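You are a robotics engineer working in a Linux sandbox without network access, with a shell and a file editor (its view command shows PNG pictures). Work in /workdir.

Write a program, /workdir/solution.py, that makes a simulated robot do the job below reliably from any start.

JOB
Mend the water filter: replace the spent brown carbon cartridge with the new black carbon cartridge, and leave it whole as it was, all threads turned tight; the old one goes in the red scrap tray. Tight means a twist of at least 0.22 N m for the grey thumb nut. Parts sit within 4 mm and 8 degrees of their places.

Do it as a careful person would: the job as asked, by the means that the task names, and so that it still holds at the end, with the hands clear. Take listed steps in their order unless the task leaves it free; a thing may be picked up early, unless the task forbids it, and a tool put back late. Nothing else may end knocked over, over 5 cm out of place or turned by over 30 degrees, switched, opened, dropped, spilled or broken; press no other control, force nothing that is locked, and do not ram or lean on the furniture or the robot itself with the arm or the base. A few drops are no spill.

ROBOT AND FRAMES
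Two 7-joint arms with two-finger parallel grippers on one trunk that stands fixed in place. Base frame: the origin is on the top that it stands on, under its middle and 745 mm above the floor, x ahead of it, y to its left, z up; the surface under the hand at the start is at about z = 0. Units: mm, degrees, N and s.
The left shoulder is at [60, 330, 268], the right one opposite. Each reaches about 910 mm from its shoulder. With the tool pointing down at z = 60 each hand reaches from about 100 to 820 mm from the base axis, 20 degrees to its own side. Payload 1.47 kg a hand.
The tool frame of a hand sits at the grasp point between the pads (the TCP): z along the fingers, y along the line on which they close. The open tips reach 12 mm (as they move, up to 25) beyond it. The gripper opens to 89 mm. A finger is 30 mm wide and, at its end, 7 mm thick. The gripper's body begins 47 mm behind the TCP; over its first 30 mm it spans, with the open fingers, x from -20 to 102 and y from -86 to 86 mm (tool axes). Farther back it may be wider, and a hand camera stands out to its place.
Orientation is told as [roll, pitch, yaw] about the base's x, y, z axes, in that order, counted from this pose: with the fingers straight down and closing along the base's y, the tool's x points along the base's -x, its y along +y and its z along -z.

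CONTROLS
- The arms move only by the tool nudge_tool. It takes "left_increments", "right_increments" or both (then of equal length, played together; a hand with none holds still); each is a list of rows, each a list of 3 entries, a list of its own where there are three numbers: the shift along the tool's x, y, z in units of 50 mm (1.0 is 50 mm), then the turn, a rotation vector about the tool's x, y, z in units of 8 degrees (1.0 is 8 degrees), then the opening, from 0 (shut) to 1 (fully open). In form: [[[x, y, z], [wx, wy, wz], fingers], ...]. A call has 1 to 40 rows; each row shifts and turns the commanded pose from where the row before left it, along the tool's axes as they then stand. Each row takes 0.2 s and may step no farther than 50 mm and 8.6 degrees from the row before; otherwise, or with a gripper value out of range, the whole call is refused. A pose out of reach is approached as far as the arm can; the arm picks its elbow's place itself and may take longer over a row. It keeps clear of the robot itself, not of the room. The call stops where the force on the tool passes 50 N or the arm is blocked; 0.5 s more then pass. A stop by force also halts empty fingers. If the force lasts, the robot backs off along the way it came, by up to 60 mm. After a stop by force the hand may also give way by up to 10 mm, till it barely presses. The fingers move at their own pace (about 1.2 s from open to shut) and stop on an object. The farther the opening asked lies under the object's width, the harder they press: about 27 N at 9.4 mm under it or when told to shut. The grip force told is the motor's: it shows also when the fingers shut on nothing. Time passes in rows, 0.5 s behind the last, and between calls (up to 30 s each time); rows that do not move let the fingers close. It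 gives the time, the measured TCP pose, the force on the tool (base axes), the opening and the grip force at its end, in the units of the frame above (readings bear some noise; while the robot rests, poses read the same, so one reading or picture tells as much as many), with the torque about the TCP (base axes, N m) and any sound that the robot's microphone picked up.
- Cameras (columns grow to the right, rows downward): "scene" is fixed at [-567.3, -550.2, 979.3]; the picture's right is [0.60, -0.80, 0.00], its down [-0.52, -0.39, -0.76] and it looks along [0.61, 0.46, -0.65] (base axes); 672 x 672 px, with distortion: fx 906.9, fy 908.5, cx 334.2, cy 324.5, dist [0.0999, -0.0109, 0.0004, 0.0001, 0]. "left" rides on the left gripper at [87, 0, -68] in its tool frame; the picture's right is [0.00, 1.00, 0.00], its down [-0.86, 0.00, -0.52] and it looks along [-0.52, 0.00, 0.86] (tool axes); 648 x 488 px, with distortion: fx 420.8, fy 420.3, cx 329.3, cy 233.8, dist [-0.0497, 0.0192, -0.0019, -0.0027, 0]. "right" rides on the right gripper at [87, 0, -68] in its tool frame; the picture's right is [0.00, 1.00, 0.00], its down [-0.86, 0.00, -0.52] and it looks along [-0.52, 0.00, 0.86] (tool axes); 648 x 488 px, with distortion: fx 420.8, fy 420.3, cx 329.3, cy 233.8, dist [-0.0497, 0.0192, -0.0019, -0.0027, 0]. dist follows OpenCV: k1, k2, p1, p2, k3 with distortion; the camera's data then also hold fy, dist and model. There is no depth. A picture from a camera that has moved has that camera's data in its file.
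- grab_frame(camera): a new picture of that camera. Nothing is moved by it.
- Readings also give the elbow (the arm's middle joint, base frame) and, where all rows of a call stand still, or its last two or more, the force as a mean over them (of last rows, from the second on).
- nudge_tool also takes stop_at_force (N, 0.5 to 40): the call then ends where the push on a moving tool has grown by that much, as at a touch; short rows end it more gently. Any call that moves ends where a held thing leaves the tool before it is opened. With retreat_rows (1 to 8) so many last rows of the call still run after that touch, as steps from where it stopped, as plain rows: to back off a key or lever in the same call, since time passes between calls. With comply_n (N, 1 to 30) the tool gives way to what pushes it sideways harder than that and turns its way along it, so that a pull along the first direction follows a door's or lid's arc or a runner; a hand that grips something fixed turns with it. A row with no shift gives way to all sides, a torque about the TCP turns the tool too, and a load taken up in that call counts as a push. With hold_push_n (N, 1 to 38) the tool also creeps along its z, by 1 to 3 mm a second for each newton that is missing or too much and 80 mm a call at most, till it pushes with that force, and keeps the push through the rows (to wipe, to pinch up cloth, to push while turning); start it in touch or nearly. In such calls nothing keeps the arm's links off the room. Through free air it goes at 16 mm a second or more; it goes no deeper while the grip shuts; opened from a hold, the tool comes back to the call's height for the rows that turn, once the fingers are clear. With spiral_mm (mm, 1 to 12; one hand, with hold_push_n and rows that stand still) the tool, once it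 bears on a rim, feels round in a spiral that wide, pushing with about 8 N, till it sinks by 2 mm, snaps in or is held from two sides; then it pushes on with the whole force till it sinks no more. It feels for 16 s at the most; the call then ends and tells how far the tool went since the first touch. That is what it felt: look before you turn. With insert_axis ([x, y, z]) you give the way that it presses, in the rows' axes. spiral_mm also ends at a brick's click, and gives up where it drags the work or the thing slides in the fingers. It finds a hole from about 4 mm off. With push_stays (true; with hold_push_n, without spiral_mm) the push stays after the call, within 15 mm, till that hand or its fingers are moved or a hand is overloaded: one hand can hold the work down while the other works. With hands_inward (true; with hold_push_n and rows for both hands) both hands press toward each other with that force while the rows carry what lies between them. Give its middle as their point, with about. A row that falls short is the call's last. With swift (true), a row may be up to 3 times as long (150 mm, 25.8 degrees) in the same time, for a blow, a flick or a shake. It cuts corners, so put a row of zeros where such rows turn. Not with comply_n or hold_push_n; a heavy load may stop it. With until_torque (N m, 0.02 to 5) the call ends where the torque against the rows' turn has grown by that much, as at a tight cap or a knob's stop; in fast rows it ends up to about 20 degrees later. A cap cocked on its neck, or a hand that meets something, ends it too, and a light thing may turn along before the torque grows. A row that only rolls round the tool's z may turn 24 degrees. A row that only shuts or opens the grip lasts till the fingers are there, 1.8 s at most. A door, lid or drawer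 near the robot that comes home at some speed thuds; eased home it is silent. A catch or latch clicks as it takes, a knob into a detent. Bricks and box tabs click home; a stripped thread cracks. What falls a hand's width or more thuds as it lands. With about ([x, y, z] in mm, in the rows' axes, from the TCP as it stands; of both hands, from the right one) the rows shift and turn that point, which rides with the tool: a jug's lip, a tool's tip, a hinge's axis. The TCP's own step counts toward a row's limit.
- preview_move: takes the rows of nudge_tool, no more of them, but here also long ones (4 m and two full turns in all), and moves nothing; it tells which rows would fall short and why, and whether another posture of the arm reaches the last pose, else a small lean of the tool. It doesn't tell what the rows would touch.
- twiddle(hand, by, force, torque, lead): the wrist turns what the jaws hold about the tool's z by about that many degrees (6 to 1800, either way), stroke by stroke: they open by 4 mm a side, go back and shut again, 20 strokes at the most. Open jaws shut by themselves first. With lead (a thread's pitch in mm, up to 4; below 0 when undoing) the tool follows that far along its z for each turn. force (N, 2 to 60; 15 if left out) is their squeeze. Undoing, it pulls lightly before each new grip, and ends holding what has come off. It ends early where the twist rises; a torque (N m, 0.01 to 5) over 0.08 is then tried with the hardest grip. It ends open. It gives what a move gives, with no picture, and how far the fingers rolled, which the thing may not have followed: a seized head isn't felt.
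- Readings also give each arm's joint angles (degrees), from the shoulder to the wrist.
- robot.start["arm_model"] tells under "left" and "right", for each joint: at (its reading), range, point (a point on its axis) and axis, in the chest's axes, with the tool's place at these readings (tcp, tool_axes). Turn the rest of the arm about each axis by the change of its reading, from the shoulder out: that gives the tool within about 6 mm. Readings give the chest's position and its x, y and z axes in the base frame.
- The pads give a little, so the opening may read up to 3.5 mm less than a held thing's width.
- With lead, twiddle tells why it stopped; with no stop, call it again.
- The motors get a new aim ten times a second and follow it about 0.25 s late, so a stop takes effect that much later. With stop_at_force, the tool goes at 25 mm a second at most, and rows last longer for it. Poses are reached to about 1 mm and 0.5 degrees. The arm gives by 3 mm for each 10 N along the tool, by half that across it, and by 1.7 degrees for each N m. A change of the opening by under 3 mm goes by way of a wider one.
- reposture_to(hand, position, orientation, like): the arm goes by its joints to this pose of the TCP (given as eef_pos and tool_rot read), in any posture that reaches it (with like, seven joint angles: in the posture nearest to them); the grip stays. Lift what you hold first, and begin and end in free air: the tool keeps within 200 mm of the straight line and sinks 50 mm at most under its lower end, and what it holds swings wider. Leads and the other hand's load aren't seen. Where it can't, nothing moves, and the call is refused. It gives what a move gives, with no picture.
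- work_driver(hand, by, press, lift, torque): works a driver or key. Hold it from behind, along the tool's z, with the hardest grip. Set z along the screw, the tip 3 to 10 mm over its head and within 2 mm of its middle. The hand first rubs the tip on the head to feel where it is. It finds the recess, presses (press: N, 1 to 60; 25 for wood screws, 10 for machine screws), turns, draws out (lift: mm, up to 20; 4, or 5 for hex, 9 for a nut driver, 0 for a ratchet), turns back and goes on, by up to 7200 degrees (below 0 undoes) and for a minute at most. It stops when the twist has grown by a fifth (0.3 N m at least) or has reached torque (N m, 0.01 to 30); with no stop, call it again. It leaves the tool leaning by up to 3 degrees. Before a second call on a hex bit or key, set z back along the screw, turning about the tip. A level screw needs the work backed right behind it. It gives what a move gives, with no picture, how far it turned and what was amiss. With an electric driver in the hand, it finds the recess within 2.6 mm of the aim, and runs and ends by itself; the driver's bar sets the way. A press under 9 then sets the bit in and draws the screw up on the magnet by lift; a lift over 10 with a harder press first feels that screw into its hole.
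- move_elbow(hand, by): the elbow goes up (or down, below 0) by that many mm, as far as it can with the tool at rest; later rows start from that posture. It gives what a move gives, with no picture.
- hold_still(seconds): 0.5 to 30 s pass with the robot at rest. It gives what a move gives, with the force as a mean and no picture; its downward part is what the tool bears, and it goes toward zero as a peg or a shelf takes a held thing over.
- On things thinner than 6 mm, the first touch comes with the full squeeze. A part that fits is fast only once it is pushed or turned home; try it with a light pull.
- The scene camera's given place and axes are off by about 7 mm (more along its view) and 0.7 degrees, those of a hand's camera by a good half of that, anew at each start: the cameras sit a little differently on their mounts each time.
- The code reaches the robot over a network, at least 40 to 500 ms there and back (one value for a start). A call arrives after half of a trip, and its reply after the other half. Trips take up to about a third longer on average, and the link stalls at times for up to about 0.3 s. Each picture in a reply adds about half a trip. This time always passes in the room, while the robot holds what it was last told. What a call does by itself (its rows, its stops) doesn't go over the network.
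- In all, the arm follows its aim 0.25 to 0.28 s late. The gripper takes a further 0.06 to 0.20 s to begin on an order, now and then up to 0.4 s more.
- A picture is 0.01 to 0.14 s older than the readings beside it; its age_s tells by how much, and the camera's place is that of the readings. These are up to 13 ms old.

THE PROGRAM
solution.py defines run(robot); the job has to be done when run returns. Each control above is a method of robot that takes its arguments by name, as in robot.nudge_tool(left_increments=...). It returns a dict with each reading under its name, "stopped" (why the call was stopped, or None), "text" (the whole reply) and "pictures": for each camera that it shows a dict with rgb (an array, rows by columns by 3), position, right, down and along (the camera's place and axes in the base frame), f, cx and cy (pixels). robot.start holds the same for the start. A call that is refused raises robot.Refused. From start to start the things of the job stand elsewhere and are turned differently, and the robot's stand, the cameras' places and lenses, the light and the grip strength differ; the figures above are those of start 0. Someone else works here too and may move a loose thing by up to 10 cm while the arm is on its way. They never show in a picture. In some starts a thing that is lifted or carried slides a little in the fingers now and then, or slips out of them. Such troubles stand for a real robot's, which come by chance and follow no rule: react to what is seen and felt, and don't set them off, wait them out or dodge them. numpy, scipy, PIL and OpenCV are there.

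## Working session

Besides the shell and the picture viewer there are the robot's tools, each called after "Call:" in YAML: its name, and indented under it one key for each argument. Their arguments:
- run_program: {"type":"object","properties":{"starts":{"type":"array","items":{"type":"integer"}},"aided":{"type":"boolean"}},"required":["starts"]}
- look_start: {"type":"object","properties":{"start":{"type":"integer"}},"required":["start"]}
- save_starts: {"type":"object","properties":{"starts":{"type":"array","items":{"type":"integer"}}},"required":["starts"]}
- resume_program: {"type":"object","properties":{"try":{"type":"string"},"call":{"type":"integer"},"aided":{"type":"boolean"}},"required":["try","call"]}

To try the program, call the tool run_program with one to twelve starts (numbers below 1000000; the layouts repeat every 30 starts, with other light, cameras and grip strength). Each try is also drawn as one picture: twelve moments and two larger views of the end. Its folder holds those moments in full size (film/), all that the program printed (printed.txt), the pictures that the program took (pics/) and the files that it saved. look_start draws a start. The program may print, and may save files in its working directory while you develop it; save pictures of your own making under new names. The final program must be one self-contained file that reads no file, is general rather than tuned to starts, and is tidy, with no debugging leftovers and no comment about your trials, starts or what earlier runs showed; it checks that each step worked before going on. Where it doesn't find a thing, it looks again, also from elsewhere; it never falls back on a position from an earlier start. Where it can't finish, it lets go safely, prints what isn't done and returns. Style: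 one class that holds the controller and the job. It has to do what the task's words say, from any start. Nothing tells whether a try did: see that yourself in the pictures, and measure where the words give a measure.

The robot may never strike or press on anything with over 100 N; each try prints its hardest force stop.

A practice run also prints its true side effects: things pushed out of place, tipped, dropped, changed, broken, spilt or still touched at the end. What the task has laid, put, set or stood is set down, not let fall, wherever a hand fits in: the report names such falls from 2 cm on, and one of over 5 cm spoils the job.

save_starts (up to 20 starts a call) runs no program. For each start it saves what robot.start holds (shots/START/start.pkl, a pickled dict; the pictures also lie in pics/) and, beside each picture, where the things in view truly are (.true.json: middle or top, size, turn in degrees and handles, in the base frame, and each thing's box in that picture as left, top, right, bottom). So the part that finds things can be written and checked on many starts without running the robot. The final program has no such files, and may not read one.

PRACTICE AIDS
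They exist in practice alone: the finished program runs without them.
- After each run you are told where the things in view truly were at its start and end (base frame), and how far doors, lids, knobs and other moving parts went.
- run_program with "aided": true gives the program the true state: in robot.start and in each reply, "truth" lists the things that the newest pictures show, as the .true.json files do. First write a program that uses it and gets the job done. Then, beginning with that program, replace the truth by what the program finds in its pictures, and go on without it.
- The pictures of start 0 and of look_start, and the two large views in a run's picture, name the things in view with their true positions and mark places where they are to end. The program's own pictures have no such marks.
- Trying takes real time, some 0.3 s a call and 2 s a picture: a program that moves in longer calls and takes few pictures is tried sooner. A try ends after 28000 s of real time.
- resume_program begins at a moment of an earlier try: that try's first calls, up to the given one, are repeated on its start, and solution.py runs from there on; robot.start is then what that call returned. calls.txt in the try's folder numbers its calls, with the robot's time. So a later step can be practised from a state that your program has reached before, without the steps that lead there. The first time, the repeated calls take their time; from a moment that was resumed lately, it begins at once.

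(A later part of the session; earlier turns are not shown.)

```bash
cd /workdir && ls && wc -l main.py && cmp main.py solution.py && echo same; grep -n "def " main.py
```

```text
__pycache__
a.txt
a1.txt
a2.txt
allscenes.png
any.png
any1.png
any2.png
anyp.py
b.txt
build.sh
cal.pkl
chk.sh
dd.py
dev.py
drop.py
ed.py
elb.py
ev.py
exp
fault.py
fault2.py
fk.py
flip.png
geo.py
holds.py
land.py
landed.png
lg.sh
look.py
main.py
main_v1.py
main_v2.py
main_v3.py
main_v4.py
main_v5.py
main_v6.py
mont.py
o1.txt
o2.txt
pics
plan.py
pv.py
rs.sh
rs2.sh
runs
shots
solution.py
start0
surv.py
surv2.py
surv3.py
surv4.py
surv5.py
surv6.py
swv.py
t.png
t1.py
t10.py
t11.py
t12.py
t13.py
t14.py
t15.py
t16.py
t17.py
t18.py
t19.py
t2.py
t20.py
t21.py
t3.py
t4.py
t5.py
t6.py
t7.py
t8.py
t9.py
truth_all.txt
view
wood.pkl
x_pocket.py
1636 main.py
same
55:def part(label, colour, rings, marks, height, width, seat, tips,
69:def drum(label, colour, height, seat, tips, lean=LEAN):
91:def toward(heading):
96:def bearing(vector):
100:def wrapped(angle):
104:def headings_at(place):
108:def ramp(value, low, high):
112:def turned(rotation_vector):
116:def tipped(tilt, direction):
120:def hand_axes(pose):
124:def resting(spec, axes):
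129:def unsteadiness(axes):
134:def surface(spec):
141:def best_first(ways):
146:def top_merit(ways):
151:def disc(radius):
156:def square(radius, step):
162:def within(centre, radius):
166:def lookup(chart, points):
171:def sample(image, pixels):
181:    def __init__(self, robot):
202:    def measured(self, hand="right"):
206:    def measured_pose(self):
212:    def force(self):
215:    def width(self):
218:    def row(self, axes, shift, next_axes):
222:    def still(self, count=1):
225:    def rows(self, poses, pace, turn):
235:    def play(self, rows, **options):
241:    def move(self, *poses, pace=30.0, turn=8.0, **options):
252:    def check_hold(self):
257:    def trim(self):
270:    def fingers(self, opening):
274:    def preview(self, poses):
283:    def raise_elbow(self):
291:    def reposture(self, hand, pose):
303:    def make_room(self):
318:    def relief(self, without=None):
342:    def hand_shape(opening):
358:    def load_shape(held):
361:    def body(self, pose, shape, laden=False):
371:    def headroom(self, pose, shape, chart):
377:    def strain(pose):
386:    def grasp_pose(name, place, heading, lean):
391:    def charts(self, without=None):
397:    def ease(self, pose, shape, charts):
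409:    def ranked(self, poses, shape, charts):
414:    def grasps(self, name, place, lean, charts):
420:    def off_shoulder(pose):
424:    def paths(self, goal):
426:        def leg(first, last):
441:    def route(self, path, chart, floor):
457:    def travel(self, goal, then=None):
470:    def follow(self, way):
484:    def hover(self, ways, height=None):
499:    def untangle(self):
506:    def parking_places(self, name):
536:    def photo(self):
542:    def developed(picture):
552:    def project(self, view, points, mount=None):
564:    def in_picture(view, pixels):
567:    def in_sight(self, view, pixels):
573:    def colour(view, name):
600:    def cover(self, view, colour, points):
605:    def outline(self, view, rings, origin, axes, mount, count=64):
621:    def edges(self, view, colour, pixels, normals, span):
637:    def fit(self, sights, model, spread, spans=(5.0, 2.5, 1.2, 0.8)):
641:        def misses(x):
664:    def contrast(self, view, sections, places):
679:    def sharpness(self, view, sections, placings):
690:    def locate(self, view, sections, guess, radius, sure=0.7, taken=None):
720:    def sections(name, lift=0.0):
726:    def filter_sections(self):
731:    def bare_rod(self):
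735:    def find_filter(self, view, radius=130):
743:    def find_part(self, view, name, guess, radius):
758:    def gauge(self, view, name, place):
768:    def around(self, view, colour, name, place):
773:    def tray_in(self, view, colour):
783:    def find_tray(self, view):
787:    def find_spout(self, views):
801:    def chart_ground(self, views):
823:    def look_over(self, place, height, aside=0.0):
842:    def search(self, finder, place, height, label=None):
857:    def sight_filter(self):
860:    def sight_part(self, name):
868:    def survey(self):
891:    def calibrate(self):
909:    def sweep(self, height):
926:    def measure_hold(self, view):
933:        def slid(x):
937:        def model(x):
950:    def carrying_lean(self):
955:    def carrying_pose(self, place):
961:    def foot(self):
965:    def downward(self):
969:    def feel_down(self, depth, force=4.0):
973:    def rise(self, height):
980:    def feel_for_bore(self, push, width):
986:    def reach_for(self, name, lean):
1024:    def settle(self, grasp):
1033:    def squeeze(self, width):
1038:    def holding(name, origin, frame, width, point, axes):
1044:    def take_hold(self, name, origin, frame, width):
1052:    def pick(self, name, lean):
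1077:    def let_go(self):
1082:    def set_down(self, place, colour):
1099:    def park(self):
1105:    def scrap(self):
1119:    def aim_at_rod(self):
1136:    def filter_in_place(self, view):
1142:    def slide_down(self, goal):
1160:    def press_on_cap(self):
1166:    def install(self):
1184:    def stroke(self, heading, turn=24.0, **options):
1191:    def regrip_nut(self, heading, lift=0.0):
1197:    def nut_holds(self):
1206:    def stroke_range(self):
1218:    def unscrew(self):
1230:    def screw_tight(self):
1252:    def last_twist(self, low, high):
1264:    def shown(view, name, origin, axes):
1274:    def likeness(self, view, name, origin, axes, gap=1.5, shifts=np.zeros((1, 2))):
1289:    def unhidden(self, view, points):
1298:    def glimpses(self, view, name, area, floor, count):
1323:    def best_fit(self, views, name, floor, poses):
1326:        def model(x):
1338:    def hole_radius(self, views, centre, axes):
1347:    def inspect(self, name, place, top):
1372:    def hunt(self, view, name, guess):
1383:    def sight_fallen(self, name, guess, top=None):
1385:        def finder(view):
1405:    def tight_charts(self, without):
1411:    def releases(self, held, shape):
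1425:    def strikes(spec, points):
1431:    def odd_grasps(self, name, origin, frame, grip):
1455:    def reach_for_fallen(self, name, origin, frame):
1465:    def lift_fallen(self, name, origin, frame, grasp, width):
1483:    def outlook(self, pose):
1489:    def lay_down(self):
1511:    def pulls(self, name, origin, frame):
1525:    def drag_out(self, name, origin, frame):
1548:    def rescue(self, name):
1559:    def recover(self, name):
1575:    def transfer(self, name, deliver):
1595:    def perform(self, name, deliver):
1606:    def steps(self):
1611:    def give_up(self):
1620:    def work(self):
1635:def run(robot):
```

```bash
cd /workdir && sed -n 1,535p main.py
```

```text
"""Mend the water filter: take it apart, change the carbon cartridge and build it up again.

The right arm does the work and sees with its own camera; the left arm waits aside.
Lengths are in mm and angles in degrees. A pose of the hand is the array
[x, y, z, heading, lean]: the heading is the direction in which its camera stands out,
and the lean tips the hand over toward that side.
"""
from itertools import product
from types import SimpleNamespace

import cv2
import numpy as np
from scipy.optimize import least_squares
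from scipy.spatial.transform import Rotation

UP = np.array([0.0, 0.0, 1.0])
RISE = np.array([0.0, 0.0, 1.0, 0.0, 0.0])
LEVEL = np.eye(3)
LEVEL_HAND = np.diag([-1.0, 1.0, -1.0])
SHOULDERS = {"right": np.array([60.0, -330.0]), "left": np.array([60.0, 330.0])}
SHOULDER = SHOULDERS["right"]
LEFT_WAY_OUT = [np.array(pose, float) for pose in ([265, 560, 430, -30, 0], [60, 870, 400, 0, 0])]
LEFT_JOINT = np.array([141.0, 330.0])
SURVEY = [np.array(pose, float) for pose in
          ([367, -339, 420, 100, -31], [270, -225, 420, 140, -31], [279, 93, 420, 170, -31])]
HUB = np.array([300.0, -100.0, 380.0, 45.0, 0.0])
BRISK = {"pace": 42.0, "turn": 8.4}
FULL_OPENING = 89.0
CAMERA = np.array([87.0, 0.0, -68.0])
FINGERTIPS = ((22, 38, 56, 66, 75, 89), (25, 24, 21.6, 19.4, 17, 12))

CELL = 4.0
CORNER = np.array([-200.0, -680.0])
GRID = CORNER + CELL * np.stack(np.meshgrid(np.arange(210), np.arange(350), indexing="ij"), -1)
UNSEEN_HEIGHT = 270.0
NO_WAY = 2000.0
WALL_LIMIT = 565.0
MARGINS = (8, 14, 22, 32)
TIGHT_MARGINS = (4, 8, 14)
LEANS = np.arange(-65.0, 41.0, 5.0)
ON_ITS_SIDE = 30.0
UPSIDE_DOWN = 70.0

BASE_TOP = 32.0
ROD_TOP = 181.0
PITCH = 1.25
THREAD_TURN = 2160.0
TIGHT = 0.30
TRAY_FLOOR = 4.0
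TRAY_RIM = 12.0
LEAN = 35.0
BASE = ("white", [(65.3, 1.0), (65.3, 8.0), (63.9, 25.6)])


def part(label, colour, rings, marks, height, width, seat, tips,
         lean=0.0, mouth=0.0, neck=(), grips=(), reversible=False):
    """A round part; heights count from its underside. rings: (radius, height) of its coloured outline;
    marks: the same of the circles on its top; width: where it is gripped; seat: its height on the filter;
    tips: where the fingertips end; lean: how the hand leans to clear the rod; mouth: where its bore begins;
    neck: the rings of a narrower top; grips: (width, from, to) of the stretches by which it can be held,
    unless they are its flank and its faces; reversible: whether its two faces are alike."""
    radius = max(r for r, _ in rings)
    return SimpleNamespace(label=label, colour=colour, rings=rings, marks=marks, radius=radius, height=height,
                           width=width, seat=seat, tips=tips, lean=lean, mouth=mouth, neck=neck,
                           grips=grips or [(width, 0, height), (height, 0, height)], reversible=reversible,
                           hull=np.array([(radius, 0.0), *rings, *neck]), middle=(rings[0][1] + rings[-1][1]) / 2)


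def drum(label, colour, height, seat, tips, lean=LEAN):
    rings = [(27.2, 0.0), (28.0, 0.8), (28.0, height - 0.8), (27.2, height)]
    return part(label, colour, rings, [(27.5, height), (6.0, height)], height, 56, seat, tips, lean, reversible=True)


PARTS = {
    "blue": drum("blue cartridge", "blue", 30, 32, 9.7),
    "old": drum("brown cartridge", "brown", 30, 62, 9.7),
    "new": drum("black cartridge", "black", 30, 62, 9.7),
    "spacer": drum("orange spacer", "orange", 12, 92, 2.7),
    "pleated": drum("white cartridge", "white", 30, 104, 14.5, lean=0.0),
    "housing": part("housing", "blue", [(37.4, 105), (37.4, 106.8), (36, 108.6)], [(4.7, 124)], 124, 30, 32, 111.5,
                    mouth=105.0, neck=[(15, 108.6), (15, 124)],
                    grips=[(30, 111.5, 124), (74, 72, 102), (74, 40, 70), (74, 4, 34)]),
    "nut": part("thumb nut", "grey", [(18.5, 0), (18.5, 13), (17.5, 14)], [(18, 14), (4.4, 14)], 14, 38, 156, 3.5),
    "cap": part("end cap", "yellow", [(11, 0), (11, 12.7), (8, 16)], [], 16, 22, 172, 3.0),
}
LOOSE_ON_ROD = {"nut": 163.5, "cap": 179.5}
HOLE_FROM_BELOW = {"nut": 4.95, "cap": 3.0}
COVERS = ["cap", "nut", "housing", "pleated", "spacer"]


def toward(heading):
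    angle = np.radians(heading)
    return np.stack([np.cos(angle), np.sin(angle), np.zeros_like(angle)], -1)


def bearing(vector):
    return np.degrees(np.arctan2(vector[1], vector[0]))


def wrapped(angle):
    return (angle + 180.0) % 360.0 - 180.0


def headings_at(place):
    return bearing(place[:2] - SHOULDER) + np.arange(-150.0, 151.0, 10.0)


def ramp(value, low, high):
    return np.clip((value - low) / (high - low), 0.0, 1.0)


def turned(rotation_vector):
    return Rotation.from_rotvec(rotation_vector, degrees=True).as_matrix()


def tipped(tilt, direction):
    return turned(tilt * toward(direction + 90.0))


def hand_axes(pose):
    return turned([0, 0, pose[3]]) @ turned([0, pose[4], 0]) @ np.diag([1.0, -1.0, -1.0])


def resting(spec, axes):
    """How high the middle of a part's coloured body lies over its lowest point."""
    return np.max(spec.hull @ (np.hypot(*axes[:2, 2]), -axes[2, 2])) + spec.middle * axes[2, 2]


def unsteadiness(axes):
    """0 for a round part that stands or lies on its side, up to 1 for one that leans halfway."""
    return min(3.0 * abs(axes[2, 2]) * np.hypot(*axes[:2, 2]), 1.0) ** 2


def surface(spec):
    """Points on a part, in its own frame."""
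    ring = toward(np.arange(0.0, 360.0, 30.0))
    rings = [spec.radius * ring + height * UP for height in np.linspace(0, spec.rings[-1][1], 5)]
    return np.vstack(rings + [spec.radius / 2 * ring[::2], np.zeros(3), spec.height * UP])


def best_first(ways):
    """Pairs of a merit and a choice, in falling order of merit."""
    return sorted(ways, key=lambda way: -way[0])


def top_merit(ways):
    """The merit of the first of some ranked ways."""
    return ways[0][0] if ways else -99.0


def disc(radius):
    size = 2 * int(round(radius / CELL)) + 1
    return cv2.getStructuringElement(cv2.MORPH_ELLIPSE, (size, size))


def square(radius, step):
    """Level shifts of up to a radius each way."""
    steps = np.arange(-radius, radius + step / 2, step)
    return np.stack(np.meshgrid(steps, steps, [0.0]), -1).reshape(-1, 3)


def within(centre, radius):
    return np.linalg.norm(GRID - centre[:2], axis=-1) <= radius


def lookup(chart, points):
    cells = np.clip(np.rint((points[..., :2] - CORNER) / CELL).astype(int), 0, np.array(chart.shape) - 1)
    return chart[cells[..., 0], cells[..., 1]]


def sample(image, pixels):
    chart = pixels.reshape(-1, pixels.shape[-2], 2).astype(np.float32)
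    values = cv2.remap(image, chart, None, cv2.INTER_LINEAR, borderMode=cv2.BORDER_REPLICATE)
    return values.reshape(pixels.shape[:-1] + image.shape[2:])


class FilterRepair:
    """The controller and the job. A step that fails for good raises RuntimeError;
    a part that leaves the fingers raises InterruptedError, and is then found and taken again."""

    def __init__(self, robot):
        self.robot = robot
        self.reading = robot.start
        self.pose = self.measured_pose()
        self.opening = FULL_OPENING
        self.mount = np.zeros(6)
        self.ground = np.zeros(GRID.shape[:2], np.float32)
        self.axis = None
        self.spout = None
        self.tray = None
        self.stack = ["blue", "old"] + COVERS[::-1]
        self.seats = {name: spec.seat for name, spec in PARTS.items()}
        self.lying = {}
        self.fallen = {}
        self.held = None
        self.bumps = 0
        self.misses = 0
        self.least_twist = 0.0

    # ---------------------------------------------------------------- moving

    def measured(self, hand="right"):
        turn = Rotation.from_euler("xyz", self.reading[hand + "_tool_rot"], degrees=True)
        return np.array(self.reading[hand + "_eef_pos"], float), turn.as_matrix() @ LEVEL_HAND

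    def measured_pose(self):
        point, axes = self.measured()
        outward = bearing(point[:2] - SHOULDER)
        heading = outward + wrapped(bearing(axes[:, 1]) + 90.0 - outward)
        return np.r_[point, heading, np.degrees(np.arcsin(-axes[2, 0]))]

    def force(self):
        return np.array(self.reading["right_ft_force"], float)

    def width(self):
        return self.reading["right_gripper_width"]

    def row(self, axes, shift, next_axes):
        turn = Rotation.from_matrix(axes.T @ next_axes).as_rotvec(degrees=True)
        return [(axes.T @ shift / 50.0).tolist(), (turn / 8.0).tolist(), self.opening / FULL_OPENING]

    def still(self, count=1):
        return [[[0, 0, 0], [0, 0, 0], self.opening / FULL_OPENING]] * count

    def rows(self, poses, pace, turn):
        rows, last = [], self.pose
        for pose in poses:
            change = pose - last
            count = int(max(np.linalg.norm(change[:3]) / pace, np.linalg.norm(change[3:]) / turn)) + 1
            axes = [hand_axes(last + change * k / count) for k in range(count + 1)]
            rows += [self.row(axes[k], change[:3] / count, axes[k + 1]) for k in range(count)]
            last = pose
        return rows

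    def play(self, rows, **options):
        for first in range(0, len(rows), 40):
            self.reading = self.robot.nudge_tool(right_increments=rows[first:first + 40], **options)
            if self.reading["stopped"] or "out of reach" in self.reading["text"]:
                break

    def move(self, *poses, pace=30.0, turn=8.0, **options):
        """Go through the poses; tells whether the hand got to the last one."""
        changed = np.any(np.abs(np.array(poses) - self.pose) > 1e-6, axis=0)
        self.play(self.rows(poses, pace, turn), **options)
        actual = self.measured_pose()
        astray = np.abs(actual - poses[-1]) > (5, 5, 5, 4, 4)
        arrived = not (self.reading["stopped"] or astray.any())
        self.pose = np.array(poses[-1]) if arrived else np.where(changed | astray, actual, poses[-1])
        self.check_hold()
        return arrived

    def check_hold(self):
        if self.held and self.width() < self.held.width - 6:
            name, self.held = self.held.name, None
            raise InterruptedError(f"the {PARTS[name].label} slipped out of the fingers")

    def trim(self):
        """Take out what the measured pose lacks of the wanted one."""
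        for _ in range(2):
            point, axes = self.measured()
            shift, wanted = self.pose[:3] - point, hand_axes(self.pose)
            angle = np.degrees(Rotation.from_matrix(axes.T @ wanted).magnitude())
            if np.abs(shift).max() < 0.65 and angle < 0.8:
                return
            if angle > 8 or np.linalg.norm(shift) > 20:
                raise RuntimeError("the arm does not follow")
            self.play([self.row(axes, 0.7 * shift, wanted if angle >= 0.8 else axes)])
            self.check_hold()

    def fingers(self, opening):
        self.opening = min(opening, FULL_OPENING)
        self.play(self.still())

    def preview(self, poses):
        """Whether the arm can follow the poses, and whether it can be at the last one in any way."""
        for every in (1, 2, 3, 6):
            rows = self.rows(poses[:-2:every] + poses[-2:], BRISK["pace"] * every, BRISK["turn"] * every)
            if len(rows) <= 40:
                break
        text = self.robot.preview_move(right_increments=rows[:40])["text"]
        return "every row is in reach" in text, "no clear posture" not in text

    def raise_elbow(self):
        """An elbow that has drifted sideways goes back up, where it is clear of the room."""
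        twist = self.reading["right_joint angles"][2]
        if 30 < abs(twist) < 150 and abs(twist - self.least_twist) > 10:
            self.reading = self.robot.move_elbow(hand="right", by=300.0)
            self.least_twist = self.reading["right_joint angles"][2]
            self.check_hold()

    def reposture(self, hand, pose):
        side = 1.0 if hand == "right" else -1.0
        outward = bearing(pose[:2] - SHOULDERS[hand])
        angles = Rotation.from_matrix(hand_axes(pose) @ LEVEL_HAND).as_euler("xyz", degrees=True)
        like = [side * outward, -20, 0, 110, 0, 90, side * (outward - pose[3])]
        self.reading = self.robot.reposture_to(hand=hand, position=pose[:3].tolist(),
                                               orientation=angles.tolist(), like=[float(a) for a in like])
        if np.linalg.norm(self.measured(hand)[0] - pose[:3]) > 8:
            raise RuntimeError(f"the {hand} arm did not get to its place")
        if hand == "right":
            self.pose = pose.copy()

    def make_room(self):
        """Draw both hands in, swing the left arm aside and raise the right one over the table."""
        rows = {}
        for hand, shoulder in SHOULDERS.items():
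            point, axes = self.measured(hand)
            out = point[:2] - shoulder
            goal = np.r_[shoulder + out * min(1.0, 340.0 / np.linalg.norm(out)), 430.0]
            rows[hand + "_increments"] = [self.row(axes, (goal - point) / 8, axes)] * 8
        self.reading = self.robot.nudge_tool(**rows)
        for pose in LEFT_WAY_OUT:
            self.reposture("left", pose)
        self.reposture("right", SURVEY[0])

    # ---------------------------------------------------------------- keeping clear

    def relief(self, without=None):
        """The height of whatever stands on each cell of the table."""
        chart = self.ground.copy()
        chart[GRID[..., 0] > WALL_LIMIT] = NO_WAY
        chart[(np.abs(GRID[..., 0] + 16) < 96) & (np.abs(GRID[..., 1]) < 30)] = 108
        posts = [(np.zeros(2), 50, 108), (SHOULDER, 64, 16), (SHOULDER, 54, 330), (SHOULDERS["left"], 64, NO_WAY),
                 (LEFT_JOINT, 56, 400)]
        posts += [(np.array([-back, 0.0]), 24, 160 + 2.7 * back) for back in range(0, 200, 16)]
        if self.axis is not None:
            posts.append((self.axis, 67, 36))
            if without not in self.stack:
                posts.append((self.axis, 6, ROD_TOP))
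                posts += [(self.axis, PARTS[n].radius + 2, self.seats[n] + PARTS[n].height) for n in self.stack]
            if self.spout is None:
                posts.append((self.axis, 105, 114))
            else:
                posts += [(self.axis + r * toward(self.spout), 6, 114) for r in range(60, 104, 6)]
        posts += [(place, PARTS[n].radius + 2, place[2] + PARTS[n].height)
                  for n, place in self.lying.items() if n != without]
        for centre, radius, height in posts:
            chart = np.maximum(chart, np.float32(height) * within(centre, radius))
        return chart

    @staticmethod
    def hand_shape(opening):
        """Points on the fingers, the gripper's body, its camera and the wrist, in the tool frame."""
        half, tip = opening / 2, np.interp(opening, *FINGERTIPS)
        knuckle = min(half + 42, 86)
        finger = [(half, tip - back) for back in range(0, 50, 10)]
        finger += [(half + 8, tip), (half + 12, tip - 20), (half + 22, tip - 38), (knuckle, tip - 42)]
        points = [(x, side * y, z) for x in (-15, -5, 5, 15) for side in (-1, 1) for y, z in finger]
        points += [(x, y, z) for x in (-20, 0, 20) for y in np.linspace(-knuckle, knuckle, 13) for z in (-47, -77)]
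        points += [(x, y, z) for x, z in ((40, -80), (60, -76), (80, -58), (103, -58), (112, -80), (105, -105))
                   for y in (-20, -7, 7, 20)]
        ring = toward(np.arange(0.0, 360.0, 18.0))
        rear = [radius * ring + z * UP for radius, z in
                ((42, -82), (50, -110), (50, -140), (50, -175), (50, -210), (50, -250), (50, -290))]
        return np.vstack([points] + rear)

    @staticmethod
    def load_shape(held):
        return held.foot + surface(PARTS[held.name]) @ held.axes.T

    def body(self, pose, shape, laden=False):
        """The shape at a pose, with the wrist's side link and, if laden, the held part."""
        axes = hand_axes(pose)
        wrist = pose[:3] - 247 * axes[:, 2]
        ring = toward(np.arange(0.0, 360.0, 30.0))
        points = [pose[:3] + shape @ axes.T, wrist + 76 * toward(bearing(SHOULDER - wrist[:2])) + 50 * (ring - UP)]
        if laden and self.held:
            points.append(pose[:3] + self.load_shape(self.held) @ axes.T)
        return np.vstack(points)

    def headroom(self, pose, shape, chart):
        """How far the hand has to rise from a pose to pass well over what the chart holds."""
        points = self.body(pose, shape, laden=True)
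        return np.max(lookup(chart, points) + 12 - points[:, 2])

    @staticmethod
    def strain(pose):
        """How awkward a pose is for the arm; above 1 it is not tried."""
        wrist = pose[:3] - 247 * hand_axes(pose)[:, 2] - np.r_[SHOULDER, 268.0]
        twist = abs(wrapped(pose[3] - bearing(wrist)))
        out = np.linalg.norm(wrist[:2])
        reach = np.hypot(out - 76, wrist[2])
        return max(twist / 135.0, 1 - (out - 130) / 100, 1 - (reach - 104) / 80, 1 - (614 - reach) / 120)

    @staticmethod
    def grasp_pose(name, place, heading, lean):
        spec, angle = PARTS[name], np.radians(lean)
        height = spec.tips + np.interp(spec.width, *FINGERTIPS) * np.cos(angle) + 15 * abs(np.sin(angle))
        return np.r_[place + height * UP + 5 * np.sin(angle) * toward(heading), heading, lean]

    def charts(self, without=None):
        """The relief without the low trays, widened by each of the margins."""
        relief = self.relief(without)
        relief[relief <= TRAY_RIM] = 0
        return {margin: cv2.dilate(relief, disc(margin)) for margin in MARGINS}

    def ease(self, pose, shape, charts):
        """How good a pose is, by the room around the shape and the arm's strain; None if it won't do."""
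        strain, room = self.strain(pose), 0
        if strain <= 1:
            points = self.body(pose, shape)
            for margin, chart in charts.items():
                below = lookup(chart, points)
                if np.any((below > 0) & (points[:, 2] < below + margin / 2)):
                    break
                room = margin
        return room - 16 * strain ** 2 if room else None

    def ranked(self, poses, shape, charts):
        """(merit, pose) of those poses that will do, best first."""
        ways = [(self.ease(pose, shape, charts), pose) for pose in poses]
        return best_first(way for way in ways if way[0] is not None)

    def grasps(self, name, place, lean, charts):
        """(merit, pose) of the ways in which the hand can come down on a part at a place, best first."""
        poses = [self.grasp_pose(name, place, heading, lean) for heading in headings_at(place)]
        return self.ranked(poses, self.hand_shape(PARTS[name].width + 18), charts)

    @staticmethod
    def off_shoulder(pose):
        out = pose[:2] - SHOULDER
        return np.r_[SHOULDER + out * max(1.0, 190.0 / np.linalg.norm(out)), pose[2:]]

    def paths(self, goal):
        """Chains of close poses that lead to the goal: the direct one first, then some that turn elsewhere."""
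        def leg(first, last):
            change = last - first
            count = int(max(np.linalg.norm(change[:2]) / 14, np.linalg.norm(change[3:]) / 3.5)) + 1
            return [first + change * share for share in np.arange(1, count + 1) / count]

        if np.linalg.norm(goal[:2] - self.pose[:2]) < 40 and abs(goal[4] - self.pose[4]) < 5:
            yield [self.pose] + leg(self.pose, goal)
        first, last = self.off_shoulder(self.pose), self.off_shoulder(goal)
        upright = np.array([1, 1, 1, 1, 0])
        hub_in, hub_out = np.r_[HUB[:3], first[3:]], np.r_[HUB[:3], last[3:]]
        for stops in ([], [np.r_[first[:3], last[3:]]], [np.r_[last[:3], first[3:]]], [hub_in, hub_out],
                      [first * upright, last * upright], [pose * upright for pose in (first, hub_in, hub_out, last)]):
            across = [pose for ends in zip([first] + stops, stops + [last]) for pose in leg(*ends)]
            yield [self.pose] + leg(self.pose, first) + [self.off_shoulder(pose) for pose in across] + leg(last, goal)

    def route(self, path, chart, floor):
        """The path, lifted to a floor and over whatever the chart holds; None if there is no way over.
        A hand that stands too near a wall has its first steps to get away from it."""
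        way, goal = np.array(path), path[-1]
        shape = np.vstack([self.hand_shape(self.opening), self.hand_shape(self.width())])
        need = np.array([max(floor, pose[2] + self.headroom(pose, shape, chart)) for pose in way])
        need[:4][need[:4] > NO_WAY / 2] = UNSEEN_HEIGHT
        need[0], need[-1] = max(need[0], self.pose[2]), max(need[-1], goal[2])
        need = np.minimum(np.maximum.accumulate(need), np.maximum.accumulate(need[::-1])[::-1])
        apart = np.abs(np.subtract.outer(np.arange(len(way)), np.arange(len(way))))
        way[:, 2] = np.max(need - 14 * np.maximum(apart - 2, 0), axis=1)
        if way[:, 2].max() > 480:
            return None
        climb = [way[0]] * 2 if way[0, 2] > self.pose[2] + 2 else []
        return climb + list(way[2:-1:2]) + [way[-1]] * (2 if way[-1, 2] > goal[2] + 2 else 1) + [goal]

    def travel(self, goal, then=None):
        """Go to the goal if the arm can get there, and from there to the pose then. The empty hand stays high."""
        self.raise_elbow()
        relief = self.relief()
        cruise = 0.0 if self.held else min(max(self.pose[2], goal[2]), 250.0)
        for margin, floor in ((20, cruise), (8, 0.0)):
            chart = cv2.dilate(relief, disc(margin))
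            for way in filter(None, (self.route(path, chart, floor) for path in self.paths(goal))):
                clear, possible = self.preview(way + ([] if then is None else [then]))
                if clear or not possible:
                    return clear and self.follow(way)
        return False

    def follow(self, way):
        """Go along a way; where something stops the arm, go back to where it began."""
        start = self.pose
        if self.move(*way, **BRISK):
            self.raise_elbow()
            return True
        if self.reading["stopped"]:
            self.bumps += 1
            passed = np.argmin(np.linalg.norm(np.array(way) - self.pose, axis=1))
            self.move(*way[:passed][::-1], start)
            if self.bumps > 2:
                raise RuntimeError("something unseen is in the arm's way")
        return False

    def hover(self, ways, height=None):
        """Bring the hand over the best of some ranked poses that the arm can get to, by a height
        or else clear of everything; returns that pose, or None."""
        poses = []
        for _, pose in ways:
            if len(poses) < 12 and all(np.any(np.abs(pose - other) > (45, 45, 45, 14, 8)) for other in poses):
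                poses.append(pose)
        shape, chart = self.hand_shape(self.opening), cv2.dilate(self.relief(), disc(8))
        for again in (False, True):
            if poses and (not again or self.untangle()):
                for pose in poses:
                    if self.travel(pose + (height or max(self.headroom(pose, shape, chart), 30)) * RISE, then=pose):
                        return pose
        return None

    def untangle(self):
        """Give an arm that has wound itself up its plain posture back; tells whether it had."""
        if abs(self.reading["right_joint angles"][2]) < 100 or not self.travel(HUB):
            return False
        self.reposture("right", HUB)
        return True

    def parking_places(self, name):
        """Free places for a part, out of the way of the work that is still to come, best first."""
        spec = PARTS[name]
        sites = [("old", self.axis + PARTS["old"].seat * UP, "blue"), ("old", self.tray, None)]
        if "new" in self.lying:
            sites.append(("new", self.lying["new"], "new"))
        kept = [np.zeros((1, 3))]
        for other, place, without in sites:
            for _, pose in self.grasps(other, place, LEAN, self.charts(without))[:1]:
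                kept.append(self.body(pose, self.hand_shape(74)))
        kept = np.vstack(kept)
        kept = kept[kept[:, 2] < spec.height + 20, :2]
        charts = self.charts()
        bare = cv2.distanceTransform((self.relief() == 0).astype(np.uint8), cv2.DIST_L2, 5) * CELL - spec.radius
        spots = GRID[::4, ::4][(bare[::4, ::4] > 10) & (GRID[::4, ::4, 0] > 70)]
        gaps = np.linalg.norm(spots[:, None] - kept, axis=2).min(axis=1) - spec.radius
        merits = (np.minimum(lookup(bare, spots), 36) + np.minimum(gaps, 36)
                  - 0.08 * np.linalg.norm(spots - self.axis[:2], axis=1))
        ranked = []
        for index in np.argsort(-merits)[:200:2]:
            place = np.r_[spots[index], 0.0]
            ranked += [(merits[index] + merit, place) for merit, _ in self.grasps(name, place, spec.lean, charts)[:1]]
        places = []
        for _, place in best_first(ranked):
            if all(np.linalg.norm(place - other) > 60 for other in places):
                places.append(place)
        return places[:5]

    # ---------------------------------------------------------------- seeing
```

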